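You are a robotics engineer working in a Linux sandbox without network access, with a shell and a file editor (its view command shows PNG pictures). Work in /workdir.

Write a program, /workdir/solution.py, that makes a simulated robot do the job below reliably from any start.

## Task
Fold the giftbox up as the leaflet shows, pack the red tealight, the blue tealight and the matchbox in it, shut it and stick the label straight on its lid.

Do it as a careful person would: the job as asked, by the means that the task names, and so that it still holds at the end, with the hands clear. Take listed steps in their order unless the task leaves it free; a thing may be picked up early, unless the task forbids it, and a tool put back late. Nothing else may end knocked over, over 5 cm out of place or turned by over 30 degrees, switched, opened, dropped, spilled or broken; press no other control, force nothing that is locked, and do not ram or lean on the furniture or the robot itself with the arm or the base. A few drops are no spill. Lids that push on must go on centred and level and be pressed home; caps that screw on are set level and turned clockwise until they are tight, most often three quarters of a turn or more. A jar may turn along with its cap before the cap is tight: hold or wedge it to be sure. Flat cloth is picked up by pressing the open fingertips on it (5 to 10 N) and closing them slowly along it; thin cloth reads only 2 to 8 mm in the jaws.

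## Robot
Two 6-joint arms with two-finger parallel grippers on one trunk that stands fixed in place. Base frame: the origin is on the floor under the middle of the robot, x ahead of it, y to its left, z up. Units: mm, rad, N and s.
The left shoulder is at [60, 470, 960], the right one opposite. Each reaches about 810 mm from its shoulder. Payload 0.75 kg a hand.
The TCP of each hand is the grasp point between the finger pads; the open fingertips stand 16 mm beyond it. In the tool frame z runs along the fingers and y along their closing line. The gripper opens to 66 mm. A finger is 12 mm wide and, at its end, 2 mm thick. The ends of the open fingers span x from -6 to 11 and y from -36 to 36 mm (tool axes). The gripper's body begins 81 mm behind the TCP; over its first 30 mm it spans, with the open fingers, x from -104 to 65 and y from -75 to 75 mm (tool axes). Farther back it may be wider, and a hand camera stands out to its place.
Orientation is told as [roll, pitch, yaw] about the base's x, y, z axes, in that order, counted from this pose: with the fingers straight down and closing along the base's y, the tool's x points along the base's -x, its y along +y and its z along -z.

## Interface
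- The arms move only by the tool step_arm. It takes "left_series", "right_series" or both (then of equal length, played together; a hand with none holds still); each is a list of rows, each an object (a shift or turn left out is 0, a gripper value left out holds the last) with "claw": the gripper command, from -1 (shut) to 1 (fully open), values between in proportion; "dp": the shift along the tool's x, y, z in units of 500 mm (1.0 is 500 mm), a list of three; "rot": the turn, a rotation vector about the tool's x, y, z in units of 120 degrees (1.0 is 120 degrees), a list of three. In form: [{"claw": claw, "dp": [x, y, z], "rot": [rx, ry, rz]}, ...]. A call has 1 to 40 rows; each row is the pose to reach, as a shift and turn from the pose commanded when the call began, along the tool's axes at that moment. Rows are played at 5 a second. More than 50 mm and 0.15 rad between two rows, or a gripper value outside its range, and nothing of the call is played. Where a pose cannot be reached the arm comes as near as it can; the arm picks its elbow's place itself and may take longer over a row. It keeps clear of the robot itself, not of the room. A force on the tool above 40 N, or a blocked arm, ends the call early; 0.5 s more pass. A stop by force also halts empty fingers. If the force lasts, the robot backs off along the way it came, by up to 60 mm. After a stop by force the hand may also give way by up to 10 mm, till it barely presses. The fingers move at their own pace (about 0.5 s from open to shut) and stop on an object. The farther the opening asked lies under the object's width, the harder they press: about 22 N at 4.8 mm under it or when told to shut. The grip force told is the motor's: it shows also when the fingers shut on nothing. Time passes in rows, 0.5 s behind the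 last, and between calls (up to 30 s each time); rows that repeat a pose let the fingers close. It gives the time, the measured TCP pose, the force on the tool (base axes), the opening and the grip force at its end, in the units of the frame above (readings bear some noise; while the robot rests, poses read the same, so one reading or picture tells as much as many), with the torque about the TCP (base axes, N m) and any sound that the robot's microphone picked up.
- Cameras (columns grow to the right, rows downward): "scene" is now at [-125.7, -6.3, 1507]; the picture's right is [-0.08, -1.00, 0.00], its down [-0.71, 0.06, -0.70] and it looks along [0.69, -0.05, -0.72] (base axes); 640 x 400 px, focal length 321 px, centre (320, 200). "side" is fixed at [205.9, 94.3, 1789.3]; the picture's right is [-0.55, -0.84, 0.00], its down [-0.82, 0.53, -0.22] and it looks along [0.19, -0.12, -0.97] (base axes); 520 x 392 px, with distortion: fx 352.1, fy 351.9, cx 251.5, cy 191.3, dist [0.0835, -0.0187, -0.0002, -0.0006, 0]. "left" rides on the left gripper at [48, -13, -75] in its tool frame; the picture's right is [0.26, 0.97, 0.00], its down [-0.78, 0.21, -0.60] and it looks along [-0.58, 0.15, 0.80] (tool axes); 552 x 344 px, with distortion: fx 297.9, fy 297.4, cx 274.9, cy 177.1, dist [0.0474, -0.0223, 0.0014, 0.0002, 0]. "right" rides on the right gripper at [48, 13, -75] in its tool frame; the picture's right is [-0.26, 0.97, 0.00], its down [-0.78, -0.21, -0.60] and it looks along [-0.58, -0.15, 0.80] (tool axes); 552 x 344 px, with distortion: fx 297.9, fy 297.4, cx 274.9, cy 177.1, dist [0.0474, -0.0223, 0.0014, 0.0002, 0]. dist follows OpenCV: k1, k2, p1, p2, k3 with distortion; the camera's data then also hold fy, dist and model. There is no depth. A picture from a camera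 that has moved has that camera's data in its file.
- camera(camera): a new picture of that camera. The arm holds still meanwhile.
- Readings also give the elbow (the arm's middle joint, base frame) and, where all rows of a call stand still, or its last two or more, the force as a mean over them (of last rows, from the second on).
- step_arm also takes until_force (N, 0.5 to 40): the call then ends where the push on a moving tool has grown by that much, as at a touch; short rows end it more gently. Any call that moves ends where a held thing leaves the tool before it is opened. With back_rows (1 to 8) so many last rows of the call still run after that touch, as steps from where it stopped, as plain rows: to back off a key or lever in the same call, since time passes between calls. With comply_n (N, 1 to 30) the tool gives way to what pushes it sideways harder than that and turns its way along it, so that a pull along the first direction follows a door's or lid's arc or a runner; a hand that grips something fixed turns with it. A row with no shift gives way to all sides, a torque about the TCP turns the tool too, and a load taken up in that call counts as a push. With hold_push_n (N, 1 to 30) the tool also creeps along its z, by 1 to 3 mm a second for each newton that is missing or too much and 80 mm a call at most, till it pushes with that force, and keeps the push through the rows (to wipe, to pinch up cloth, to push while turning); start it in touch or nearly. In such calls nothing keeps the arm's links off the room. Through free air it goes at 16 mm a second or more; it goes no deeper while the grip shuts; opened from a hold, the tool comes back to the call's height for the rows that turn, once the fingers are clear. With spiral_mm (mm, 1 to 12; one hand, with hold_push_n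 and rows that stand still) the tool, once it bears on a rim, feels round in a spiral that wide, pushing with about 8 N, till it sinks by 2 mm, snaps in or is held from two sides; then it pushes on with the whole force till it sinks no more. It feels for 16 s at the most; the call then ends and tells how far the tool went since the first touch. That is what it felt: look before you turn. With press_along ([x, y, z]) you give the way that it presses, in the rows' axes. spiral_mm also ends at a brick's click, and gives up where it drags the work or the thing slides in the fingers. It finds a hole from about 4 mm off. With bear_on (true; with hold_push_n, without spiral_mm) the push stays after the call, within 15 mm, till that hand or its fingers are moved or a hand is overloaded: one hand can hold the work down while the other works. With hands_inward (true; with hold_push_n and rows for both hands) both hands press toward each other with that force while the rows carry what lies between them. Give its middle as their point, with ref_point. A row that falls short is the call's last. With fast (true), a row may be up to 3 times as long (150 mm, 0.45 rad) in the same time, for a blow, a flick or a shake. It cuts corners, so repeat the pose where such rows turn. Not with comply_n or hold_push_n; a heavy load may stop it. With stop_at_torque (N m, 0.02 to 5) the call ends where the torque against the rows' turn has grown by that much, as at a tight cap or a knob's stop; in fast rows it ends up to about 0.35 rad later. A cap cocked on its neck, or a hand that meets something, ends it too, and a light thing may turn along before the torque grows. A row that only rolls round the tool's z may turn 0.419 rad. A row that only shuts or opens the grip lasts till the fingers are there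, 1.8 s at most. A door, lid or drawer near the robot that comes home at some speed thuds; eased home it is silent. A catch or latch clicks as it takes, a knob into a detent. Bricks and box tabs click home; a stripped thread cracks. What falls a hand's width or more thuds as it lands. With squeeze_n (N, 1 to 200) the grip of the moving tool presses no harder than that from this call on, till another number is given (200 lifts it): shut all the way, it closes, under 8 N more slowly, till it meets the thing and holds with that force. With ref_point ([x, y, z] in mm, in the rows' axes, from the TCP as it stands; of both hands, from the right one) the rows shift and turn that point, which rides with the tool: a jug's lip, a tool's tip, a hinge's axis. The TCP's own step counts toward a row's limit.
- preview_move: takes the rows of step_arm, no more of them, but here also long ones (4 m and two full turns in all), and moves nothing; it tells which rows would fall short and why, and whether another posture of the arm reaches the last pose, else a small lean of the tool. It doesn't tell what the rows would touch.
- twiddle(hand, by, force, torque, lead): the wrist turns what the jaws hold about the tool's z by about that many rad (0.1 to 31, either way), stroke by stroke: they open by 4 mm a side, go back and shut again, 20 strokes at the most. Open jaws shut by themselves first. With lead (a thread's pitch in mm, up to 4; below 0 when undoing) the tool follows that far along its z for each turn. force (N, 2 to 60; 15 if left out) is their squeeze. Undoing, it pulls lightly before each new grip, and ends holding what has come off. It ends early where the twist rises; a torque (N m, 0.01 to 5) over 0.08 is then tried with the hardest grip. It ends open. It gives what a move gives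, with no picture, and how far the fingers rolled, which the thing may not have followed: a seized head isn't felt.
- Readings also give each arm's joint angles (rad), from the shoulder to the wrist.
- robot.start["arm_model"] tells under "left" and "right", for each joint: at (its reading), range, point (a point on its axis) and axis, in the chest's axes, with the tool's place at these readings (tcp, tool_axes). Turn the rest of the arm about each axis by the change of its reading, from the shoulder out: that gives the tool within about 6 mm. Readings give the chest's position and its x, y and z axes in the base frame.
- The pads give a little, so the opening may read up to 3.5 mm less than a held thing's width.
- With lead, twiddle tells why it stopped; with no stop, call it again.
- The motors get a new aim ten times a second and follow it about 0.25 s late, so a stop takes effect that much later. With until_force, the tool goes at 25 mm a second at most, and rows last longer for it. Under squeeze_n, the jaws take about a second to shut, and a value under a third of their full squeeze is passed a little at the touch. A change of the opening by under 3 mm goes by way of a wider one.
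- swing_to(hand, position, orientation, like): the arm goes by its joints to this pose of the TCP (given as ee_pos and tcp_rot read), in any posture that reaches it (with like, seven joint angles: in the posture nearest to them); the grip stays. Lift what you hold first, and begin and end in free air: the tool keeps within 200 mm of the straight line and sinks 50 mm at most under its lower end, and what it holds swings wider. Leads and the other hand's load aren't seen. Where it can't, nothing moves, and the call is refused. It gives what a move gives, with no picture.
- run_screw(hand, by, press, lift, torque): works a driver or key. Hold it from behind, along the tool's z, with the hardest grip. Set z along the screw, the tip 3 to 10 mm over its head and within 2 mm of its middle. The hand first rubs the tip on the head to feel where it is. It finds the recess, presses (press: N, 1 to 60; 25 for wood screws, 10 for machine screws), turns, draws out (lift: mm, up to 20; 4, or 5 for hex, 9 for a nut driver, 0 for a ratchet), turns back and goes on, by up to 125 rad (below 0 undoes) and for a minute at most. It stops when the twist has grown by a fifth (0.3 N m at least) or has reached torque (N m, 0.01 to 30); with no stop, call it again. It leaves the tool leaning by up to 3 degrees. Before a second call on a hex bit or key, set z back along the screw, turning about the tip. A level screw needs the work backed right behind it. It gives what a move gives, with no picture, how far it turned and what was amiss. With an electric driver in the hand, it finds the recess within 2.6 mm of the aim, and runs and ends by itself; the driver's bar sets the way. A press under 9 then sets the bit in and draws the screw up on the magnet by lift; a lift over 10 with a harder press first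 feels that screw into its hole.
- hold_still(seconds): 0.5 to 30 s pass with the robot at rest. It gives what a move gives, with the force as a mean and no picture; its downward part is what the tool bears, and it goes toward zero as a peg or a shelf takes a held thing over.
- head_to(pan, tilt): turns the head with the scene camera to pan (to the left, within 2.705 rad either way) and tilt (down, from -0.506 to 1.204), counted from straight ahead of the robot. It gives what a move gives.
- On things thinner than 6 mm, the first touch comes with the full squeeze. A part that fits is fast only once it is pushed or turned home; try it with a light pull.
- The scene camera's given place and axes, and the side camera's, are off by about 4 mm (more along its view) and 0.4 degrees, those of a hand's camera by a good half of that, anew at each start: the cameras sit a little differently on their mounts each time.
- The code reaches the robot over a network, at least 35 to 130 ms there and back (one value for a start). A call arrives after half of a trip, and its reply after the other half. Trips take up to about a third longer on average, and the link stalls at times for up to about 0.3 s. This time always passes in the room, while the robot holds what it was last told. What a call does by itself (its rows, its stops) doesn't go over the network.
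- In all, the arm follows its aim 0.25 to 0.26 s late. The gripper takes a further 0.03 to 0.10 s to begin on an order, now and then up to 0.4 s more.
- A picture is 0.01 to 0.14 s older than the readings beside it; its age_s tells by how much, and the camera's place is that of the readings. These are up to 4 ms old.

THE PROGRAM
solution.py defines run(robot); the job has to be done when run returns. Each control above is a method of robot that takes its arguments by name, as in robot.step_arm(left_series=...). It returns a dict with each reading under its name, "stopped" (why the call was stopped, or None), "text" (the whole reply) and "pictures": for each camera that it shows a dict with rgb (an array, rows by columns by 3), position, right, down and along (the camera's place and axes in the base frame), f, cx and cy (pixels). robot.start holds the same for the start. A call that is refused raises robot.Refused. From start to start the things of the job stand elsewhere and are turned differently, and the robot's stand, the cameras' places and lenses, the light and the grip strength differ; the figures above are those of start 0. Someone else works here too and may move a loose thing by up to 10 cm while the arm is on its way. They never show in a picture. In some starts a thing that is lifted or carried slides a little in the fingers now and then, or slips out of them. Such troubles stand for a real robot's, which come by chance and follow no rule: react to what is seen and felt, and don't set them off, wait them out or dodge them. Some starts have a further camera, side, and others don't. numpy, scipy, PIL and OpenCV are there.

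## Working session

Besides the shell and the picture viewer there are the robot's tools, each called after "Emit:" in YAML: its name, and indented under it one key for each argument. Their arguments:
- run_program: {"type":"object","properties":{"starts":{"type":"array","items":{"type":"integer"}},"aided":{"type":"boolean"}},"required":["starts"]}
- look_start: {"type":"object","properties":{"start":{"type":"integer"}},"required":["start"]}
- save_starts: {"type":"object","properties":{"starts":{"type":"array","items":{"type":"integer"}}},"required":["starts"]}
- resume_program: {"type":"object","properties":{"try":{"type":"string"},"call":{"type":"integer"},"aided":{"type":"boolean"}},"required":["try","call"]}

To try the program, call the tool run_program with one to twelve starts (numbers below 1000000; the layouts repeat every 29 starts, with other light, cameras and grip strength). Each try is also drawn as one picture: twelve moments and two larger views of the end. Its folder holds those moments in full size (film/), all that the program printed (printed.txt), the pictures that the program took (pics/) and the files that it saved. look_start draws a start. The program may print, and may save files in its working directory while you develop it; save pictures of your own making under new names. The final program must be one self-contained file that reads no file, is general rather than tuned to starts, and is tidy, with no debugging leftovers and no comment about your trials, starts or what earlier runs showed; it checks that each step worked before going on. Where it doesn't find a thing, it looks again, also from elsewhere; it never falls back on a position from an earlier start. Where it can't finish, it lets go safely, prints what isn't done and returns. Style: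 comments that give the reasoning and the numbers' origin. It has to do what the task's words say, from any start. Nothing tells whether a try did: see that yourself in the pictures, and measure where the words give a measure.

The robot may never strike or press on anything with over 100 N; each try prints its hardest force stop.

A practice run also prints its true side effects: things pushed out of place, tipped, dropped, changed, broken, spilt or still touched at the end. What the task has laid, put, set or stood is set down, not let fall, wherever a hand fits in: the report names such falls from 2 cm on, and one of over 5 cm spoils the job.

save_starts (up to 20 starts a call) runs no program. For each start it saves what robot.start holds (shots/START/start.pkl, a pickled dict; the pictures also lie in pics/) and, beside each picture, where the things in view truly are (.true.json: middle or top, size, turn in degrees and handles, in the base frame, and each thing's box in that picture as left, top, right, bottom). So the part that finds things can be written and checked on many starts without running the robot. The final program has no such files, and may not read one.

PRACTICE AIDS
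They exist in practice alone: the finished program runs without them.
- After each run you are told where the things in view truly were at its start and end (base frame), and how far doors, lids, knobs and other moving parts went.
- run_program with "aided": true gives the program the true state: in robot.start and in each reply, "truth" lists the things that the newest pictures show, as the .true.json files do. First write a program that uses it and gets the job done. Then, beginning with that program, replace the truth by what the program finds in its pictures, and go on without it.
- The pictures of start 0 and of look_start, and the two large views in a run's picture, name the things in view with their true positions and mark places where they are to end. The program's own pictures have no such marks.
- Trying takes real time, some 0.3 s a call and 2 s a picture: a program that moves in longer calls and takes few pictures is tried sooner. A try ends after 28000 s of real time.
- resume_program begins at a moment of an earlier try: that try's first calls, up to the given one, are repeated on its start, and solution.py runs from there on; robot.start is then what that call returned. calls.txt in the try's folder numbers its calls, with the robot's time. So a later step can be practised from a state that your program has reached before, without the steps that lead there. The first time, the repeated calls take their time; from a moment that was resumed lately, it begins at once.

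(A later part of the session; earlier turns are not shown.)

```bash
cd /workdir/dev; cat p6_sight.py
```

```text
# ---------------------------------------------------------------- seeing

MAT = 748.0                              # height of the green board's top over the floor


def camera_pose(picture):
    axes = Rotation.from_matrix(np.array([picture["right"], picture["down"], picture["along"]]).T)
    return frame(axes.as_matrix(), picture["position"])


def sample(image, uv, border=0):
    """An image's values at the pixel positions uv (rows by columns by 2)."""
    return cv2.remap(image, uv.astype(np.float32), None, cv2.INTER_LINEAR, borderValue=border)


class View:
    """One picture, sorted by colour. `place()` gives the camera's pose by the present calibration.

    log(R B / G^2) hardly changes with light or colour cast: it is 0.35 on the pink card, -0.6 on
    the green mat, 1.3 on the red tealight and 0 on all that is white, grey or black.
    """

    def __init__(self, picture, place):
        self.place = place
        self.lens = np.array([picture["f"], picture.get("fy", picture["f"])])
        self.centre = np.array([picture["cx"], picture["cy"]])
        self.dist = np.array(picture.get("dist", np.zeros(5)), float)
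        self.rgb = cv2.GaussianBlur(picture["rgb"].astype(np.float32), (0, 0), 0.7)
        red, green, blue = np.log(self.rgb + 3).transpose(2, 0, 1)
        self.magenta, self.warmth = red + blue - 2 * green, red - blue
        least = np.interp(self.rgb[..., 0], [235, 250], [0.17, 0.06])                   # overexposed card pales
        self.card = (self.magenta > least) & (self.magenta < 0.8) & (self.rgb[..., 0] > 80)
        self.blind = (self.rgb.max(2) < 95) & (self.magenta > -0.25) & ~self.card       # robot, feeder
        self.slope = np.dstack([cv2.Sobel(self.rgb[..., 0], cv2.CV_32F, 1 - k, k) / 8 for k in (0, 1)])

    def pixels(self, points):
        """Where points, given in the camera's axes, show in the picture."""
        x, y = np.moveaxis(np.clip(points[..., :2] / np.maximum(points[..., 2:], 1), -1.6, 1.6), -1, 0)
        k1, k2, p1, p2, k3 = self.dist
        r = np.minimum(x * x + y * y, 1.6)                  # the lens model holds within the picture only
        gain = 1 + r * (k1 + r * (k2 + r * k3))
        return np.stack([x * gain + 2 * p1 * x * y + p2 * (r + 2 * x * x),
                         y * gain + 2 * p2 * x * y + p1 * (r + 2 * y * y)], -1) * self.lens + self.centre

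    def project(self, points):
        return self.pixels(apply(inverse(self.place()), points))

    def rays(self, uv):
        flat = cv2.undistortPoints(((uv - self.centre) / self.lens).reshape(-1, 1, 2), np.eye(3), self.dist)
        return np.c_[flat[:, 0], np.ones(len(flat))]

    def hide(self, solid):
        """Disregard what a convex solid (corners in the camera's axes) covers."""
        points = np.vstack([np.linspace(a, b, 8) for a in solid for b in solid])
        uv = self.pixels(points[points[:, 2] > 8])
        mask = cv2.fillConvexPoly(np.zeros(self.card.shape, np.uint8), cv2.convexHull(uv.astype(np.int32)), 1)
        mask = (cv2.dilate(mask, np.ones((13, 13), np.uint8)) > 0) & (self.rgb.max(2) < 125)
        self.blind |= mask
        self.card &= ~mask

    def find_edges(self, uv, normal, reach, fits):
        """From each point, the way along its normal to the nearest edge that `fits` (nan if none).

        `fits` is given a function that samples an image so many pixels beyond the candidates.
        """
        steps = np.arange(-reach - 1, reach + 2)
        line = uv[:, None] + steps[:, None] * normal[:, None]
        slope = sample(self.slope, line)
        across = np.abs((slope * normal[:, None]).sum(2))
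        good = (across > 0.8 * np.linalg.norm(slope, axis=2)) & (across > 1.5 + 0.012 * sample(self.rgb, line)[..., 0])
        good &= fits(lambda image, by, border=0: sample(image.astype(np.float32), line + by * normal[:, None], border))
        before, peak, after = across[:, :-2], across[:, 1:-1], across[:, 2:]
        good = good[:, 1:-1] & (peak > before) & (peak >= after)
        good &= peak > 0.4 * ndimage.maximum_filter1d(peak * good, 9, axis=1)
        exact = steps[1:-1] + 0.5 * (before - after) / np.minimum(before - 2 * peak + after, -1e-6)
        best = np.where(good, np.abs(exact), np.inf).argmin(1)
        rows = np.arange(len(uv))
        return np.where(good[rows, best], exact[rows, best], np.nan)

    def sight_planes(self, uv, normal):
        """Normals of the planes through the camera and the edges that run through uv."""
        planes = np.cross(self.rays(uv), self.rays(uv + normal @ [[0, 1], [-1, 0]]))
        return planes * self.lens[0] / np.linalg.norm(planes[:, :2], axis=1)[:, None]


def rim_samples():
    """Points 4 mm apart on all panels' rims: the panel's number, the point, the way outward."""
    rows = []
    for number, (_, _, _, outline) in enumerate(PANELS.values()):
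        corners = np.array(outline, float)
        for a, b in zip(corners, np.roll(corners, -1, 0)):
            count = int(np.linalg.norm(b - a) / 4)
            outward = unit([b[1] - a[1], a[0] - b[0]]) if count else np.zeros(2)
            outward *= np.sign(outward @ (a - corners.mean(0)))
            rows += [(number, *(a + (b - a) * (k + 0.5) / count), *outward) for k in range(count)]
    rows = np.array(rows)
    x, y = np.abs(rows[:, 1]), rows[:, 2]
    rows = rows[~((x < 13) & (y < -90)) & ~((x > 210) & (np.abs(y) < 13))]       # the thumb notch, the tabs
    flat = np.zeros(len(rows))
    return rows[:, 0].astype(int), np.c_[rows[:, 1:3], flat], np.c_[rows[:, 3:5], flat]


NAMES = list(PANELS)
RIM_PANEL, RIM_POINT, RIM_OUTWARD = rim_samples()
PANEL_SIDES = [ConvexHull(panel[3]).equations for panel in PANELS.values()]


class Box:
    """The giftbox as last seen: `place` (x, y, yaw) on the mat and the angles of its creases."""

    def __init__(self, place):
        self.place = np.array(place, float)
        self.folds = np.zeros(len(NAMES))

    def __getitem__(self, name):
        return self.folds[NAMES.index(name)]

    def __setitem__(self, name, angle):
        self.folds[NAMES.index(name)] = angle

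    @property
    def angles(self):
        return dict(zip(NAMES, self.folds))

    @property
    def frame(self):
        return frame(rz(self.place[2]), [*self.place[:2], MAT])

    def poses(self):
        return np.array(list(panel_poses(self.angles, self.frame).values()))

    def edges(self, view):
        """Rim points that the view can show: panel, point, pixel, normal, and if card lies behind."""
        poses = inverse(view.place()) @ self.poses()
        R, origin = poses[RIM_PANEL, :3, :3], poses[RIM_PANEL, :3, 3]
        point, outward = np.einsum("nij,nj->ni", R, RIM_POINT) + origin, np.einsum("nij,nj->ni", R, RIM_OUTWARD)
        along = np.cross(R[:, :, 2], outward)
        aside = np.cross(along, point)
        aside *= (np.sign((aside * outward).sum(1) + 1e-9) / np.linalg.norm(aside, axis=1))[:, None]
        # Of the card's two faces, the one whose rim shows farther out makes the edge.
        upper = CARD * ((aside * R[:, :, 2]).sum(1) > 0)[:, None]
        point = point + upper * R[:, :, 2]
        uv = view.pixels(point)
        normal = (view.pixels(point + along) - uv) @ [[0, 1], [-1, 0]]
        length = np.linalg.norm(normal, axis=1)
        normal *= (np.sign(((view.pixels(point + aside) - uv) * normal).sum(1)) / np.maximum(length, 1e-9))[:, None]
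        beyond = point + 2.5 * aside
        first = np.full(len(point), np.inf)                 # depth of the first card on the ray just beyond the rim
        for pose, sides in zip(poses, PANEL_SIDES):
            eye, ray = -pose[:3, 3] @ pose[:3, :3], beyond @ pose[:3, :3]
            share = (CARD / 2 - eye[2]) / np.where(np.abs(ray[:, 2]) < 1e-6, 1e-6, ray[:, 2])
            hit = ((eye[:2] + share[:, None] * ray[:, :2]) @ sides[:, :2].T + sides[:, 2]).max(1) < 0.5
            flush = np.abs(eye[2] + point @ pose[:3, 2] - CARD / 2) < 4      # the card runs on: no edge shows
            first = np.where(hit & (share > 0), np.minimum(first, share * point[:, 2] * ~flush), first)
        keep = (point[:, 2] > 30) & (first > point[:, 2] + 9) & (length * point[:, 2] > 0.25 * view.lens[0])
        keep &= (uv > 5).all(1) & (uv < np.array(view.card.shape[::-1]) - 6).all(1)
        return RIM_PANEL[keep], (RIM_POINT + upper * [0, 0, 1])[keep], uv[keep], normal[keep], np.isfinite(first[keep])

    def match(self, view, reach):
        """Pair the rim points with edges in the picture."""
        panel, point, uv, normal, backed = self.edges(view)
        if not len(uv):
            return Match(view, panel, point, point, np.zeros(0), np.zeros(0), np.zeros(0, bool))

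        def fits(at):
            return ((at(view.card, -2.5) > 0.6) & (at(view.blind, 3, 1) < 0.3)
                    & ((at(view.card, 2.5) > 0.5) == backed[:, None]))

        way = view.find_edges(uv, normal, reach, fits)
        hidden = sample(view.blind.astype(np.float32), uv[:, None] + np.array([[-3], [3]]) * normal[:, None]).max(1) > 0.3
        # Card against card shows only by shading, and by either face's rim: it counts for less.
        weight = np.where(backed, 0.3, 1.0)
        planes = view.sight_planes(uv + np.nan_to_num(way)[:, None] * normal, normal)
        return Match(view, panel, point, planes, weight * np.isfinite(way), weight * ~hidden, backed)


class Match:
    """Model points and the planes of sight that they should lie in."""

    def __init__(self, view, panel, point, planes, weight, expected, backed):
        self.view, self.panel, self.point, self.planes = view, panel, point, planes
        self.weight, self.expected, self.backed = weight, expected, backed

    def misses(self, poses):
        """In pixels."""
        poses = (inverse(self.view.place()) @ poses)[self.panel]
        seen = np.einsum("nij,nj->ni", poses[:, :3, :3], self.point) + poses[:, :3, 3]
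        return (seen * self.planes).sum(1) / seen[:, 2]


def fit(model, views, unknowns, reaches=(20, 12, 6, 4, 3)):
    """Adjust unknowns until the model's edges lie on the pictures' edges.

    An unknown is (array, expected value, spread); the array is changed in place, except where
    the spread is 0. Returns the last matches.
    """
    free = [(array, k, mean[k], spread[k]) for array, mean, spread in unknowns for k in np.flatnonzero(spread)]
    for reach in reaches:
        matches = [model.match(view, reach) for view in views]
        # Neighbouring points share their errors, so ten of them count as one of 1 px.
        weight = np.concatenate([match.weight for match in matches]) / 10

        def misses():
            poses = model.poses()
            return np.concatenate([match.misses(poses) for match in matches])

        miss, slopes = misses(), []
        for array, k, _, spread in free:
            array[k] += 0.01 * spread
            slopes.append((misses() - miss) / 0.01)
            array[k] -= 0.01 * spread
        slopes = np.array(slopes)
        off, step = np.array([(array[k] - mean) / spread for array, k, mean, spread in free]), np.zeros(len(free))
        for scale in np.array([1, 0.5, 0.3, 0.3]) * reach:
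            weighted = slopes * weight / (1 + ((miss + step @ slopes) / scale) ** 2)
            step = -np.linalg.solve(weighted @ slopes.T + np.eye(len(free)), weighted @ miss + off)
        for (array, k, _, spread), change in zip(free, step):
            array[k] += change * spread
    return matches


def agreement(model, matches, within=1.5):
    """The share of the edges that should show which do show where the model has them."""
    poses = model.poses()
    found = sum((match.weight * (np.abs(match.misses(poses)) < within)).sum() for match in matches)
    return found / max(sum(match.expected.sum() for match in matches), 10)


def from_above(view, image, height, x, y, border=0):
    """An image laid on the level plane at `height`: rows follow the base's x, columns its y."""
    grid = np.stack(np.meshgrid(x, y, [height], indexing="ij"), -1)[:, :, 0]
    return sample(image.astype(np.float32), view.project(grid), border)


def find_blank(view):
    """The flat blank, by sliding its shape over the card-coloured part of the table, or None."""
    cell = 4.0
    x, y = np.arange(0, 900, cell), np.arange(-600, 600, cell)
    seen = from_above(view, np.where(view.card, 1, np.where(view.blind, 0, -1)), MAT + CARD, x, y)
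    best = (0, None)
    for yaw in np.arange(-180, 180, 4) * DEG:
        shape = np.zeros((141, 141), np.float32)
        for _, _, _, outline in PANELS.values():
            cv2.fillConvexPoly(shape, np.rint(np.array(outline) @ rz(yaw)[1::-1, :2].T / cell + 70).astype(np.int32), 1)
        scores = cv2.matchTemplate(seen, 2 * shape - cv2.dilate(shape, np.ones((9, 9))), cv2.TM_CCORR) / shape.sum()
        row, column = np.unravel_index(scores.argmax(), scores.shape)
        if scores.max() > best[0]:
            best = (scores.max(), (x[row + 70], y[column + 70], yaw))
    if best[0] < 0.6:
        return None
    box = Box(best[1])
    fit(box, [view], [(box.place, box.place.copy(), np.array([10, 10, 5 * DEG]))], (6, 4, 3, 2))
    return box


def hand_view(arm, picture):
    q = arm.q.copy()
    view = View(picture, lambda: arm.camera_at(q))
    finger = np.maximum(FINGER.corners, [-99, -99, -55]) + [0, arm.opening / 2, 0]
    for side in (1, -1):
        view.hide(apply(inverse(arm.mount), finger * [1, side, 1]))
    return view


def camera_mount(hand, reply):
    """The hand camera's pose in tool axes, as the robot tells it."""
    axes = Rotation.from_euler("xyz", reply[hand + "_tcp_rot"]).as_matrix() @ DOWN
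    return frame(axes.T @ camera_pose(reply["pictures"][hand])[:3, :3], [47.8, 12.8 * MIRROR[hand], -74.4])
```

```bash
cd /workdir/dev; cat p9_fold.py pb_shut.py
```

```text
# ---------------------------------------------------------------- folding the tray

def arc(start, end, step=8):
    """Angles from after `start` up to `end`."""
    return np.linspace(start, end, int(abs(end - start) / step) + 2)[1:]


def flap_angles(side, outer, bend, share=0.8):
    """A side flap with its outer wall at `outer`; `share` of the `bend` after it is in the top crease."""
    top = min(share * bend, 90)
    return {("outer", side): outer, ("top", side): top, ("inner", side): bend - top}


def flap_pose(side, outer, bend, share=0.8):
    return panel_poses(flap_angles(side, outer, bend, share))["inner", side]


def jaws_at(side, point, lean, skew=0, spin=0, width=0, finger=0, depth=0):
    """The pose for jaws that close across a side wall.

    The hand leans outward by `lean` and toward the front by `skew`. `point` (outward, Y, Z) is
    taken by the lower corner of the outer (1) or inner (-1) finger's pad, `depth` from its end.
    """
    R = ry(side * lean * DEG) @ rx(skew * DEG) @ orient(0, 0, side * spin)
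    corner = -np.sign(R[2, 0]) * min(4.7, abs(skew))
    on_pad = TIP + [corner, finger * np.sign(side * R[0, 1]) * width / 2, -depth]
    return frame(R, np.multiply(point, [side, 1, 1]) - R @ on_pad)


def flap_end(side, outer, bend, share=0.8):
    """How far out and how high the end of a side flap is."""
    x, _, z = apply(flap_pose(side, outer, bend, share), [side * 215, 0, 0])
    return side * x, z


def flap_grip(side, outer, bend, skew, y, spin=0, out=0):
    """The pose that pinches a flap's inner wall in its middle, or lies `out` mm short of that."""
    P = flap_pose(side, outer, bend)
    R = ry(side * (90 - outer - bend) * DEG) @ rx(skew * DEG) @ orient(0, 0, spin)
    return frame(R, apply(P, [side * 192, y, CARD / 2]) - R @ [4.5, 0, 12 + out])


def rolled(angle, y, T, lift=0):
    """T turned about the crease that runs along X at y, and lifted off the table a little."""
    pivot, R = np.array([0, y, CARD / 2]), rx(angle * DEG)
    return frame(R, pivot + R @ ([0, 0, lift] - pivot)) @ T


class Stroke:
    """A finger that pushes a panel round a crease.

    `spot` is where it touches, on the flat blank, and `leans` tells the hand's lean at some angles;
    a lean may be followed by how far the finger has slid from the spot by then, inward and toward
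    the front. The leans are those that keep the hand farthest from the box, the table and the
    joints' limits.
    """

    def __init__(self, side, crease, panel, spot, leans, opening=0, finger=0, face=-1):
        self.side, self.hand = side, side_hand(side)
        self.crease, self.panel, self.spot, self.leans = crease, panel, (side * spot[0], spot[1]), leans
        self.opening, self.finger, self.face = opening, side * finger, face

    def key(self, box, angle, off=0, push=0):
        P = panel_poses({**box.angles, self.crease: angle})[self.panel]
        *lean, inward, forward = np.r_[lean_at(self.leans, angle), 0, 0][:5]
        spot = (self.spot[0] - self.side * inward, self.spot[1] - forward)
        T = touch(P, self.panel, spot, mirrored(lean, self.side), self.opening, self.finger, self.face)
        return shifted(T, self.face * off * P[:3, 2]), self.opening, -self.face * push * P[:3, 2]


FRONT_STROKE = Stroke(-1, "front", "front", (35, -84),
                      {22: (13, -22, 93), 50: (17, -15, 93), 75: (20, -12, 92), 100: (20, -10, 92)}, 34, 1)
BACK_STROKE = Stroke(-1, "back", "tuck", (88, 195), {
    21: (58, -6, 88, 0, 0), 42: (60, -6, 78, 4, 0), 60: (58, 10, 70, 11, 0), 90: (35, 15, 65, 16, 0),
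    120: (15, 5, 65, 16, 0), 136: (15, 5, 65, 16, 10), 146: (15, 5, 65, 16, 88)})
LEAN_BACK = Stroke(-1, "back", "tuck", (70, 205), {0: (15, 5, 30)}, face=1)
EAR_LEANS = {"back ear": {15: (38, 14, 0), 35: (40, 2, 0), 52: (42, -9, 0), 70: (36, -10, 0), 90: (15, -12, -5),
                          110: (5, -22, -20), 145: (7, -31, -29)},
             "front ear": {30: (5, 0, 170), 55: (15, 0, 170), 80: (5, -10, 150), 105: (15, -10, 170),
                           130: (5, -10, 185), 150: (5, 0, 170)}}
WING_LEANS = {0: (8, -5, 180), 20: (5, -20, 180), 40: (5, -28, 180), 60: (5, -42, 180), 80: (5, -56, 180),
              100: (5, -68, 180)}


class Folder(Worker):
    """Folds the blank into a tray.

    A crease springs back to about 0.6 of the angle that it was held at, once it has had some
    15 s to set, so whatever is to stand upright by itself is first bent to about 145 degrees.
    """

    def do(self, hand, keys, speed=60, **options):
        """Move through keys in box axes: (pose, opening) or (pose, opening, push)."""
        B = self.box.frame
        return self.move({hand: [(B @ key[0], claw_for(key[1]), B[:3, :3] @ key[2] if key[2:] else None)
                                 for key in keys]}, speed, **options)

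    def here(self, hand):
        """The pose that a hand was last sent to, in box axes."""
        return inverse(self.box.frame) @ self.arms[hand].goal

    def approach(self, hand, T, opening, coming_from):
        """To T (box axes), with the last bit from the given offset, and exactly."""
        self.travel(hand, self.box.frame @ shifted(T, coming_from), claw_for(opening))
        self.do(hand, [(T, opening)], 120, free=True)
        self.settle(hand)

    def withdraw(self, hand, *ways, opening=None, speed=100):
        T, opening = self.here(hand), 33 * (self.arms[hand].claw + 1) if opening is None else opening
        self.do(hand, [(T, opening)] + [(shifted(T, way), opening) for way in ways], speed)

    def wait(self, seconds):
        self.call("hold_still", seconds=seconds)

    def pin(self, hand, spot, lean, force=25, height=CARD):
        """Hold the card down with the shut fingertips; 25 N keep it from sliding under a stroke."""
        T = tip_at((*spot, height + 2), mirrored(lean, MIRROR[hand]))
        self.approach(hand, shifted(T, [0, 0, 6]), 0, [0, 0, 12])
        self.do(hand, [(T, 0), (T, 0, [0, 0, -force])], 30)

    def unpin(self, hand):
        self.withdraw(hand, [0, 0, 18], speed=60)

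    def sweep(self, stroke, start, end, speed=90, push=0):
        self.do(stroke.hand, [stroke.key(self.box, angle, push=push) for angle in arc(start, end, 5)], speed)
        self.box[stroke.crease] = end

    def set_folds(self, angles):
        for name, angle in angles.items():
            self.box[name] = angle

    def pinch(self, hand, T):
        """Slide the jaws along the card that lies between them to T, and shut them."""
        self.do(hand, [(self.here(hand), 14)] * 3 + [(T, 14)], 100)
        self.settle(hand, 1.5, 2)
        self.do(hand, [(T, 0)] * 3)

    def crease_flap(self, side, y=0, skew=0):
        """Bend a flat side flap up at the crease on top of its outer wall.

        A finger that presses against the flap's end carries it up by friction, and the flap stays
        high enough for the 2 mm fingertip to get under it. Then that finger bends the inner wall
        up while the other holds the outer wall down, so that the right crease breaks.
        """
        hand, inward = side_hand(side), np.array([-side, 0, 0])

        def key(x, z, lean, press=0, down=0):
            return jaws_at(side, (x, y, z), lean, width=66, finger=1), 66, press * inward - [0, 0, down]

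        self.approach(hand, key(220, 10, 12)[0], 66, [0, 0, 30])
        self.do(hand, [key(220, 1, 12), key(220, 1, 12, 0, 4), key(213, 1, 12, 2, 4), key(213, 1, 12, 6, 3),
                       key(213, 1, 12, 6, 3), key(213, 7, 12, 6), key(213, 7, 12), key(222, 7, 12)], 20)
        self.do(hand, [key(222, 7, 30), key(221, 1, 30), key(220, 1, 30, 0, 3)])
        self.do(hand, [key(208, 1, 30, 2, 3)], 20)
        self.note("under")
        keys = []
        for outer, bend, depth, width in ((7, 6, 8, 56), (13, 11, 8, 46), (18, 18, 10, 38)):
            x, z = flap_end(side, outer, bend, 0.5)
            keys.append((jaws_at(side, (x, y, z), 30, width=width, finger=1, depth=depth), width))
        self.do(hand, keys, 40)
        self.note("lifted")
        self.do(hand, [(jaws_at(side, (x, y, z), lean, share * skew, width=width, finger=1), width)
                       for x, z, lean, width, share in ((190, 22, 30, 32, 0), (178, 4, 30, 29, 0),
                                                        (174, 2.5, 15, 24, 0.3), (171, 2.5, 0, 20, 1))], 50)
        self.set_folds(flap_angles(side, 0, 80))
        self.note("creased")

    def take_handle(self):
        """The left flap, bent up and pinched, is the handle by which the blank is moved and tilted."""
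        self.pin(RIGHT, (20, 0), (25, 0, 0))
        self.crease_flap(-1)
        self.pinch(LEFT, flap_grip(-1, 0, 85, -15, 15))
        self.note("handle")
        self.unpin(RIGHT)

    def drag(self, place):
        grip = self.here(LEFT)
        self.box.place[:] = place
        self.do(LEFT, [(grip, 0)], 50)
        self.note("dragged")

    def break_wall_creases(self):
        """No finger gets under the long walls. So each is held down while the rest is tilted up round it."""
        grip = self.here(LEFT)

        def tilt(start, end, y, lift=0):
            self.do(LEFT, [(rolled(angle, y, grip, lift), 0) for angle in arc(start, end)], 80)

        self.pin(RIGHT, (50, -75), (5, -10, 0))
        tilt(0, 52, -46, 2)
        self.wait(8)
        self.note("front tilt")
        tilt(52, 28, -46)
        self.unpin(RIGHT)
        tilt(28, 0, -46)
        self.box["front"] = 26
        self.look()
        self.pin(RIGHT, (85, 78), (37, 10, 10))
        grip = flap_grip(-1, 0, 85, 42, -15)
        self.pinch(LEFT, grip)
        tilt(0, -62, 46, 2)
        self.wait(15)
        self.note("back tilt")
        tilt(-62, -36, 46)
        self.withdraw(RIGHT, [8, 0, 15], [90, 0, 90])
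        tilt(-36, 0, 46)
        self.box["back"] = 34
        self.look()
        self.pin(RIGHT, (42, 18), (20, 0, -40))
        self.do(LEFT, [(self.here(LEFT), 66)] * 3)
        self.withdraw(LEFT, [-10, 0, 0], [-10, 0, 50])
        self.set_folds(flap_angles(-1, 0, 50))
        self.look()

    def raise_front(self):
        stroke, start = FRONT_STROKE, self.box["front"] - 2
        self.approach(LEFT, shifted(stroke.key(self.box, start)[0], [0, -6, 0]), stroke.opening, [0, 0, 25])
        self.sweep(stroke, start - 1, start, 30)
        self.sweep(stroke, start, 160, 70, push=2.3)
        self.wait(25)
        self.note("front held")
        self.sweep(stroke, 160, 78)
        self.withdraw(LEFT, [0, 0, 40])
        self.box["front"] = 92
        self.look()

    def raise_back(self):
        """The lid is the lever. It will swing over the floor, so the blank is held by its right flap.

        Left alone, the blank would tip over onto its lid: one hand always holds it down.
        """
        self.pin(LEFT, (-90, 5), (20, 0, 0), 15)
        self.unpin(RIGHT)
        self.pin(RIGHT, (190, 0), (20, 0, 60), 28)
        self.unpin(LEFT)
        self.look()
        stroke, start = BACK_STROKE, max(21, self.box["back"] - 6)
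        self.approach(LEFT, stroke.key(self.box, start)[0], 0, [-70, 0, 0])
        self.note("under")
        self.sweep(stroke, start, 157)
        self.wait(25)
        self.note("back held")
        self.sweep(stroke, 157, 78)
        self.withdraw(LEFT, [-10, 15, 30])
        self.box["back"] = 91
        self.unpin(RIGHT)
        self.look()

    def lean_back(self):
        """A creased wall stays where it is put within some 14 degrees. Leant back, it leaves room for the hands."""
        stroke = LEAN_BACK
        self.approach(stroke.hand, stroke.key(self.box, 100)[0], 0, [0, -5, 35])
        self.sweep(stroke, 100, 71, 80)
        self.sweep(stroke, 71, 88, 80)
        self.withdraw(stroke.hand, [0, -10, 35])
        self.box["back"] = 79

    def hold_floor(self, side):
        """The hand that is not working on this side holds the floor down from the other end."""
        self.rest(side_hand(side))
        self.pin(side_hand(-side), (-side * 72, 8), (0, -20, 180))
        self.look()

    def fold_ear(self, name, side):
        stroke = Stroke(side, (name, side), (name, side), (147, 69 if name == "back ear" else -69), EAR_LEANS[name])
        start = min(self.box[name, side], 60) - 8
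        self.approach(stroke.hand, stroke.key(self.box, start, off=8)[0], 0, [side * 25, 0, 15])
        self.sweep(stroke, start, 145, 80)
        self.wait(10)
        self.note("ear held")
        self.sweep(stroke, 145, 65)
        self.withdraw(stroke.hand, [side * 15, 0, 50])
        self.box[name, side] = 86
        self.look()

    def right_walls(self, side):
        """Folding the ears pushes the long walls outward; a short push sets them upright again."""
        for stroke, way in ((Stroke(side, "front", "front", (85, -84), {0: (0, -15, 30)}), [0, -5, 40]),
                            (Stroke(side, "back", ("wing", side), (136, 150), {0: (45, -5, 30)}), [side * 40, 0, 10])):
            self.approach(stroke.hand, stroke.key(self.box, 70)[0], 0, way)
            self.sweep(stroke, 70, 96, 60)
            self.sweep(stroke, 96, 76, 60)
            self.withdraw(stroke.hand, way)
            self.box[stroke.crease] = 89
        self.look()

    def crease_right_flap(self):
        self.crease_flap(1, -24, 17)
        self.wait(10)
        self.withdraw(RIGHT, [10, -8, 30], [20, -15, 60])
        self.set_folds(flap_angles(1, 0, 40))
        self.look()

    def raise_outer(self, side):
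        """Push the creased inner wall upright, pinch it, and with it break the outer wall's crease."""
        hand, bend = side_hand(side), self.box["top", side] + self.box["inner", side]

        def pad(outer, bend, width):
            # The pad is too grippy to slide on the flap's end, so it follows the end's arc.
            x, z = flap_end(side, outer, bend)
            return jaws_at(side, (x, -20, z), 3, 10, 180, width, 1, 10), width

        def grip(outer, bend, opening=0, out=0):
            return flap_grip(side, outer, bend, 10, -20, 180, out), opening

        self.approach(hand, shifted(pad(self.box["outer", side], bend, 40)[0], [side * 8, 0, 0]), 40, [0, 0, 25])
        self.do(hand, [pad(self.box["outer", side], bend, 40)] + [pad(3, angle, 24) for angle in arc(bend, 82)], 50)
        self.note("upright")
        self.pinch(hand, grip(3, 85)[0])
        self.note("pinched")
        self.do(hand, [grip(20, 70), grip(40, 55), grip(58, 44), grip(72, 34)])
        self.wait(6)
        self.note("raised")
        self.do(hand, [grip(58, 40), grip(45, 43)] + [grip(45, 43, 24)] * 3 + [grip(45, 43, 24, 40)])
        self.set_folds(flap_angles(side, 42, 40))
        self.look()

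    def lock_side(self, side):
        """Roll the inner wall over the ears and squeeze it against the outer wall until its tab locks.

        The inner finger does the pushing, first with its back, then with its end, last with its
        pad, while the outer finger keeps the outer wall upright.
        """
        hand = side_hand(side)
        outer, bend = self.box["outer", side], self.box["top", side] + self.box["inner", side]

        def key(outer, bend, reach, lean, width=None, off=0):
            x, _, z = apply(flap_pose(side, outer, bend, 0.9), [side * (168 + reach), 0, -off])
            width = width or (117.5 - side * x) / np.cos(lean * DEG)
            return jaws_at(side, (side * x, -10, z), lean, 13 - 0.25 * lean, 180 - lean, width, -1), width

        self.approach(hand, key(outer, bend, 34, 20, 56, 14)[0], 56, [side * 12, 0, 12])
        self.do(hand, [key(outer + (80 - outer) * min(1, 1.15 * u), bend + (100 - bend) * u ** 1.5, 34, 20, 56)
                       for u in (0.3, 0.6, 0.8, 1)])
        self.note("pushed")
        self.do(hand, [key(90, 90, 28, 20)], 30)
        self.note("straddled")
        # Near the end the finger pushes level, so that the tab can ride over the floor to its slot.
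        self.do(hand, [key(90, bend, reach, lean) for bend, reach, lean in (
            (105, 28, 18), (120, 28, 15), (135, 29, 12), (150, 30, 8), (158, 29, 6), (166, 27, 4), (173, 26, 2),
            (180, 26, 0))], 25)
        self.note("down")
        T = self.here(hand)
        self.do(hand, [(T, 3.5)] * 12)
        self.note("squeezed")
        self.do(hand, [(T, 3.5, [0, 0, -force]) for force in (10, 20, 30, 30, 30, 30, 10, 0)])
        self.note("seated")
        self.do(hand, [(T, 20)] * 4)
        self.withdraw(hand, [0, -8, 45], [0, -30, 85])
        self.set_folds(flap_angles(side, 90, 180))
        self.look()

    def hold_rim(self, side):
        """The hand that is not working on this side holds the tray by the top of the other side wall."""
        self.rest(side_hand(side))
        self.pin(side_hand(-side), (-side * 114, -15), (40, 0, 30), 28, RIM)
        self.look()

    def fold_tuck(self, side):
        """The lid cannot bear a push on the tuck's unbroken crease. So the tuck is first pinched and turned."""
        hand = side_hand(side)

        def grip(angle, opening=0):
            P = panel_poses({**self.box.angles, "lid": self.box["lid"] - angle / 14, "tuck": angle})["tuck"]
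            R = rz(-side * 10 * DEG) @ np.array([[side, 0, 0], [0, 0, -1], [0, side, 0]])
            return P @ frame(R, [side * 80, 209, CARD / 2] - R @ TIP), opening

        start = self.box["tuck"]
        self.approach(hand, *grip(start, 30), [0, 0, 35])
        self.pinch(hand, grip(start)[0])
        self.note("pinched")
        self.do(hand, [grip(angle) for angle in arc(start, 72)], 70)
        self.note("turned")
        lean = mirrored(lean_of(grip(72)[0][:3, :3]), side)
        stroke = Stroke(side, "tuck", "tuck", (80, 209), {0: lean}, 50, -1)
        self.do(hand, [stroke.key(self.box, 66)], 20)
        self.note("opened")
        self.sweep(stroke, 66, 135, 40)
        self.wait(12)
        self.note("tuck held")
        self.sweep(stroke, 135, 62, 60)
        self.withdraw(hand, [0, -40, 15])
        self.box["tuck"] = 80
        self.look()

    def fold_wing(self, side):
        stroke = Stroke(side, ("wing", side), ("wing", side), (138, 143), WING_LEANS)
        start = min(self.box["wing", side], 60) - 8
        self.approach(stroke.hand, stroke.key(self.box, start, off=8)[0], 0, [side * 30, 0, 15])
        self.sweep(stroke, start, 167, 80)
        self.wait(12)
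        self.note("wing held")
        self.sweep(stroke, 167, 76)
        self.withdraw(stroke.hand, [side * 25, -15, 10])
        self.box["wing", side] = 95
        self.look()


# ---------------------------------------------------------------- shutting the lid

def lid_spots(lid, tuck):
    """Where (Y, Z) the fingertips touch the outside of the lid and of the tuck, on both sides of their crease."""
    poses = panel_poses({"back": 90, "lid": lid, "tuck": tuck})
    return apply(poses["lid"], [0, 160, 0])[1:], apply(poses["tuck"], [0, 204, 0])[1:]


class Closer(Folder):
    def shut(self, side):
        """One finger swings the lid, the other bends the tuck in so that it passes inside the front wall."""
        hand = side_hand(side)

        def jaws(lid, rear, front, share=1):
            y, z = rear - front
            R = rx(np.arctan2(z, y)) @ orient(side * 10, 0, side * 90)
            # The lid's crease takes 3 N to break and 1.8 N from then on.
            push = np.interp(lid, [0, 8, 22, 35], [0, 3, 3, 1.8]) * np.array([0, -np.cos(lid * DEG), -np.sin(lid * DEG)])
            return frame(R, [-side * 15, *(rear + front) / 2] - R @ TIP), np.hypot(y, z), share * push

        def lid_only(lid, lean=0, opening=62):
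            rear = lid_spots(lid, 0)[0]
            return jaws(lid, rear, rear - opening * np.array([np.cos(lean * DEG), np.sin(lean * DEG)]))

        def both(lid, tuck):
            return jaws(lid, *lid_spots(lid, tuck), 0.55)

        start, tuck = min(self.box["lid"], 45) - 5, self.box["tuck"]
        self.approach(hand, *lid_only(start)[:2], [0, 0, 45])
        self.do(hand, [lid_only(lid) for lid in arc(start, 48, 5)], 50)
        self.box["lid"] = 48
        self.look()
        self.do(hand, [both(49, angle) for angle in arc(tuck - 12, 119)], 30)
        self.note("tuck bent")
        self.do(hand, [both(56, 120), both(63, 120), both(70, 117), both(77, 112)], 25)
        self.note("tuck in")
        self.do(hand, [lid_only(78, 28, 40), lid_only(80, 10, 52)], 30)
        self.note("let go")
        self.do(hand, [lid_only(lid, 10, 52) for lid in (84, 90)], 20)
        self.note("down")
        for force in (5, 10, 20):
            self.do(hand, [lid_only(90, 10, 52)[:2] + ([0, 0, -force],)] * 3)
            self.note("pressed")
        self.withdraw(hand, [0, 0, 50], speed=30)
        self.box["lid"] = self.box["tuck"] = 90
        self.look()
```

```bash
cd /workdir/dev; cat dv.py mk.sh lib.py; cat f4.py; ls
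```

```text
import pickle, time, sys, types
np.set_printoptions(linewidth=200,suppress=True,precision=1)
SHORT={'giftbox ':'','right ':'R','left ':'L',' wall':'','outer':'out','inner':'in','front':'f','back':'b',' ear':'ear','lid wing':'wing',' flap':''}
def short(n):
    for a,b in SHORT.items(): n=n.replace(a,b)
    return n
TN={'f':'front','b':'back','lid':'lid','tuck':'tuck'}
for _s,_c in((-1,'L'),(1,'R')):
    TN.update({_c+'out':('outer',_s),_c+'wall top':('top',_s),_c+'top':('top',_s),_c+'in':('inner',_s),_c+'fear':('front ear',_s),_c+'bear':('back ear',_s),_c+'wing':('wing',_s)})
TOP=[c for c in(globals().get(n) for n in('Job','Labeller','Closer','Packer','Folder')) if c][0]
class Dev(TOP):
    tol=22; use_truth=True; pictures=('scene',); quiet=False; keep=None
    def __init__(s,robot):
        s.n=0; s.truth={}; s.shown={}; s.offset=np.zeros(3); s.worst={}; s.absorb(robot.start); super().__init__(robot)
    def absorb(s,r):
        for t in r.get('truth',[]): s.truth[short(t['name'])]=dict(t,n=s.n)
    def call(s,name,**k):
        r=super().call(name,**k); s.n+=1; s.absorb(r)
        if name=='camera': pickle.dump(dict(cam=k['camera'],pic=r['pictures'][k['camera']],arms=s.arms,head=s.head_error,truth=s.truth,box=s.box,offset=s.offset),open('view_%03d.pkl'%s.n,'wb'))
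        if r['stopped']: print('   STOP',s.n,r['stopped'][:110])
        for l in r['text'].split('\n'):
            if l.split(':')[0].replace('left_','').replace('right_','') not in('time_s','ee_pos','tcp_rot','contact_force','torque','opening','grasp_force','joint angles','elbow','chest position','chest axes','head pan, tilt','mean force','taken','stops so far') and 'joints allow' not in l and not l.startswith('stopped'): print('   TEXT',s.n,l[:160])
        return r
    def play(s,paths,*a,**k):
        s.last=list(paths); return super().play(paths,*a,**k)
    def pic(s,*cams):
        for c in cams: s.call('camera',camera=c)
    def tplace(s):
        t=s.truth['giftbox']; return np.r_[t['centre'][:2],t['yaw']*DEG]+s.offset
    def tfolds(s,age=1):
        o={n:s.truth[k]['now'] for k,n in TN.items() if k in s.truth and s.truth[k]['n']>=s.n-age}
        for c in 'LR':
            for k,n,y in((c+'bear','back',46),(c+'fear','front',-46)):
                if TN[k] in o and n not in o and 'pivot' in s.truth[k]:
                    ax=np.array(s.truth[k]['axis']); o[n]=np.degrees(np.arctan2(abs(ax[2]),np.sign(y)*ax[0]*np.sign(ax[2])))
            k=c+'wall top' if c+'wall top' in s.truth else c+'top'; n=TN[c+'out']
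            if TN[k] in o and n not in o and 'pivot' in s.truth[k]:
                t=s.truth['giftbox']; p=rz(-t['yaw']*DEG)@(np.array(s.truth[k]['pivot'])-[*t['centre'][:2],749]); o[n]=np.degrees(np.arctan2(p[2],abs(p[0])-116))
        return o
    def changes(s):
        o=[]
        for k,t in s.truth.items():
            if 'now' in t and abs(t['now']-s.shown.get(k,0))>1.5: o.append('%s %.0f'%(k.replace('wall ',''),t['now'])); s.shown[k]=t['now']
        if 'giftbox' in s.truth and s.box is not None:
            d=s.tplace()-s.box.place; d=np.r_[rz(-s.box.place[2])[:2,:2]@d[:2],(d[2]/DEG+180)%360-180]; t=s.truth['giftbox']
            if abs(d).max()>1.2 or t['tilt']: o.append('box off %s t%s'%(d,t['tilt']))
        return ', '.join(sorted(o))
    def note(s,*w,hands=None):
        o='%d %s t%.0f '%(s.n,' '.join(map(str,w)),s.reply['time_s']); B=np.eye(4) if s.box is None else s.box.frame
        for h in hands or getattr(s,'last',[]):
            a=s.arms[h]; o+='%s e%s F%s o%.1f '%(h[0],B[:3,:3].T@-s.miss(h),np.round(B[:3,:3].T@a.force).astype(int),a.opening)
        print(o,'|',s.changes())
    def look(s,*a,**k):
        if not s.use_truth: return s.real_look(*a,**k)
        s.pic(*s.pictures); s.note('look:',sys._getframe(1).f_code.co_name,hands=[])
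        F=s.tfolds(len(s.pictures)); bad={n:round(a) for n,a in F.items() if abs(a-s.box[n])>s.tol and (n in('front','back','lid') or 'ear' in n[0] or n[0]=='outer')}
        far=np.abs(s.tplace()-s.box.place)[:2].max()>15
        s.box.place[:]=s.tplace(); s.set_folds(F)
        if bad or far: print('BAD',bad); s.save(); raise SystemExit
    def save(s,name='state'):
        d={k:v for k,v in s.__dict__.items() if k not in('robot','log','reply') and not callable(v)}
        pickle.dump(d,open('%s_%d.pkl'%(name,s.n),'wb')); print('SAVED',name,s.n)
    def load(s,path):
        s.__dict__.update(pickle.load(open('/workdir/runs/'+path,'rb')))
        for a in s.arms.values(): a.band=np.clip(a.band,.6*a.BAND,1.5*a.BAND)
        return s
    def true_things(g):
        T=g.truth; d=np.r_[g.offset[:2],0]
        if 'label' in T: g.room.solids['feeder']=d+apply(frame(rz(T['label']['yaw']*DEG),(*T['label']['centre'][:2],MAT)),np.vstack([shell((-60,60),(-7,111),(0,75)),shell((-38,38),(-31,0),(70,77))]))
        for k in('red tealight','blue tealight','matchbox'):
            if k in T: g.room.solids[k]=d+shell((-25,25),(-25,25),(0,22))+[*T[k]['centre'][:2],MAT]
def gaps(g,hand,T,o,angles,name=None):
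    out={}; P=panel_poses(angles,g.box.frame); C={n:apply(P[n],PANEL_POINTS[n]) for n in P}
    C['other']=g.room.obstacles(hand,box=False,without=list(g.room.solids)); C.update(g.room.solids)
    for n,p in C.items():
        p=((p-T[:3,3])@T[:3,:3]).astype(np.float32); p=p[(np.abs(p-[-20,0,-100])<[115,100,140]).all(1)]
        if len(p): out[n]=min(body_distance(hand,p).min(),99 if name and n in name else finger_distance(p,o).min())-1
    pts=apply(T,hand_shell(hand,o)); out['deck']=np.max(pts[:,::2]-DECK,axis=1).min()-10; out['mat']=pts[:,2].min()-MAT
    out['strain']=10-10*strain(g.arms[hand],T)
    return out
def overlay(model,view,reach=3,S=1.0,flip=False):
    im=cv2.resize(view.rgb.clip(0,255).astype(np.uint8)[:,:,::-1],None,fx=S,fy=S,interpolation=cv2.INTER_CUBIC)
    _,_,uv,_,backed=model.edges(view); m=model.match(view,reach); ok=(m.weight>0)&(abs(m.misses(model.poses()))<1.5)
    for p,b,o,e in zip(uv,backed,ok,m.expected):
        c=(128,128,128) if not e else ((255,255,0) if b else (0,255,255)) if o else ((255,0,0) if b else (0,0,255))
        cv2.circle(im,tuple(np.round(((p+.5)*S-.5)*8).astype(int)),8,c,-1,cv2.LINE_AA,3)
    return im[::-1,::-1].copy() if flip else im
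def tile(ims,cols,out='/workdir/pics/a.png'):
    H=max(i.shape[0] for i in ims);W=max(i.shape[1] for i in ims); M=np.zeros((H*((len(ims)+cols-1)//cols),W*cols,3),np.uint8)
    for k,i in enumerate(ims): M[k//cols*H:k//cols*H+i.shape[0],k%cols*W:k%cols*W+i.shape[1]]=i
    cv2.imwrite(out,M)
_cm=camera_mount
def camera_mount(hand,reply): return _cm(hand,reply) if hand in reply['pictures'] else None
_m=types.ModuleType('devsol'); sys.modules['devsol']=_m
for _k,_v in list(globals().items()):
    if isinstance(_v,type) and _v.__module__==globals().get('__name__','builtins'): _v.__module__='devsol'; setattr(_m,_k,_v)
#!/bin/bash
cd /workdir/dev; (echo "import os; os.environ[\"OMP_NUM_THREADS\"]=os.environ[\"OPENBLAS_NUM_THREADS\"]=\"1\""; cat p[0-9a-z]_*.py dv.py $1) > ../solution.py; python3 -m py_compile ../solution.py
import glob,os
for _f in sorted(glob.glob("/workdir/dev/p[0-9a-z]_*.py"))+["/workdir/dev/dv.py"]: exec(compile(open(_f).read(),_f,'exec'))
def draw(scenes,out='/workdir/pics/a.png',views=((0,0),(90,0),(0,90)),S=1.0,size=(380,300),centre=(0,30,90)):
    """scenes: list of (angles,[(hand,T,opening)],extra convex list). views: (azimuth,elevation)"""
    cols=[]
    for sc in scenes:
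        angles,hands=sc[:2]; extra=sc[2] if len(sc)>2 else []
        row=[]
        for az,el in views:
            V=rx((el-90)*DEG)@rz(-az*DEG)   # x right, y up, z toward viewer
            im=np.full((size[1],size[0],3),255,np.uint8); polys=[]
            for n,T in panel_poses(angles).items():
                P=apply(T,np.c_[np.array(PANELS[n][3],float),np.ones(len(PANELS[n][3]))]); polys.append((P,(200,170,255),False))
            for h,T,o in hands:
                f=FINGER.corners+[0,o/2,0]
                for c in [f,f*[1,-1,1]]+[b.corners for b in BODY[h]]: polys.append((apply(T,c),(150,150,150) if h==LEFT else (200,140,90),True))
            for c in extra: polys.append((c,(120,200,120),True))
            for P,col,hull in sorted(polys,key=lambda p:(p[0].mean(0)@V[2])):
                q=((P-centre)@V.T)[:,:2]*[S,-S]+np.array(size)/2; q=np.round(q*8).astype(np.int32)
                if hull: q=cv2.convexHull(q)
                ov=im.copy(); cv2.fillPoly(ov,[q],col,shift=3); im=cv2.addWeighted(ov,.55,im,.45,0); cv2.polylines(im,[q],True,(40,40,40),1,cv2.LINE_AA,3)
            cv2.rectangle(im,(0,0),(size[0]-1,size[1]-1),(0,0,0)); row.append(im)
        cols.append(np.hstack(row))
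    cv2.imwrite(out,np.vstack(cols))
def loadview(path,latest=None):
    d=pickle.load(open(path,'rb')); 
    if d['cam'] in HANDS:
        arm=d['arms'][d['cam']]
        if latest is not None: arm.error=latest['arms'][d['cam']].error
        d['view']=hand_view(arm,d['pic'])
    else:
        G=camera_pose(d['pic']); e=d['head']; d['view']=View(d['pic'],lambda:G@frame(turn(e[:3]),e[3:]))
    return d
def offline(start=4,state=None):
    class Fake: pass
    f=Fake(); f.start=pickle.load(open('/workdir/shots/%d/start.pkl'%start,'rb')); g=Dev(f)
    if state: g.load(state)
    return g
def run(robot):
    g=Dev(robot).load('088_start13/state_404.pkl'); g.pictures=('scene','left','right')
    side=-1
    g.shut(side); g.save(); g.unpin(RIGHT); g.wait(20); g.look(); g.save()
base0.py
cal4.pkl
cal4.py
design.py
devlib.py
dry.py
dv.py
e1.py
e10.py
e11.py
e12.py
e13.py
e14.py
e15.py
e16.py
e17.py
e18.py
e19.py
e2.py
e20.py
e21.py
e22.py
e23.py
e24.py
e25.py
e26.py
e27.py
e28.py
e29.py
e3.py
e30.py
e31.py
e32.py
e33.py
e34.py
e35.py
e36.py
e37.py
e38.py
e39.py
e4.py
e40.py
e41.py
e42.py
e43.py
e44.py
e45.py
e46.py
e47.py
e48.py
e49.py
e5.py
e50.py
e51.py
e6.py
e7.py
e8.py
e9.py
ed.py
f0.pkl
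f1.py
f2.py
f3.py
f4.py
fit0.py
fit1.py
hull.py
idk.py
idn.py
lab_head.py
lay.py
lib.py
mk.sh
o1.txt
o2.txt
opt.py
p1_kin.py
p2_arm.py
p3_rig.py
p4_shapes.py
p5_strokes.py
p6_sight.py
p7_room.py
p8_hands.py
p9_fold.py
pb_shut.py
plan.py
rect.py
sv.py
t.py
t2.py
util.py
```

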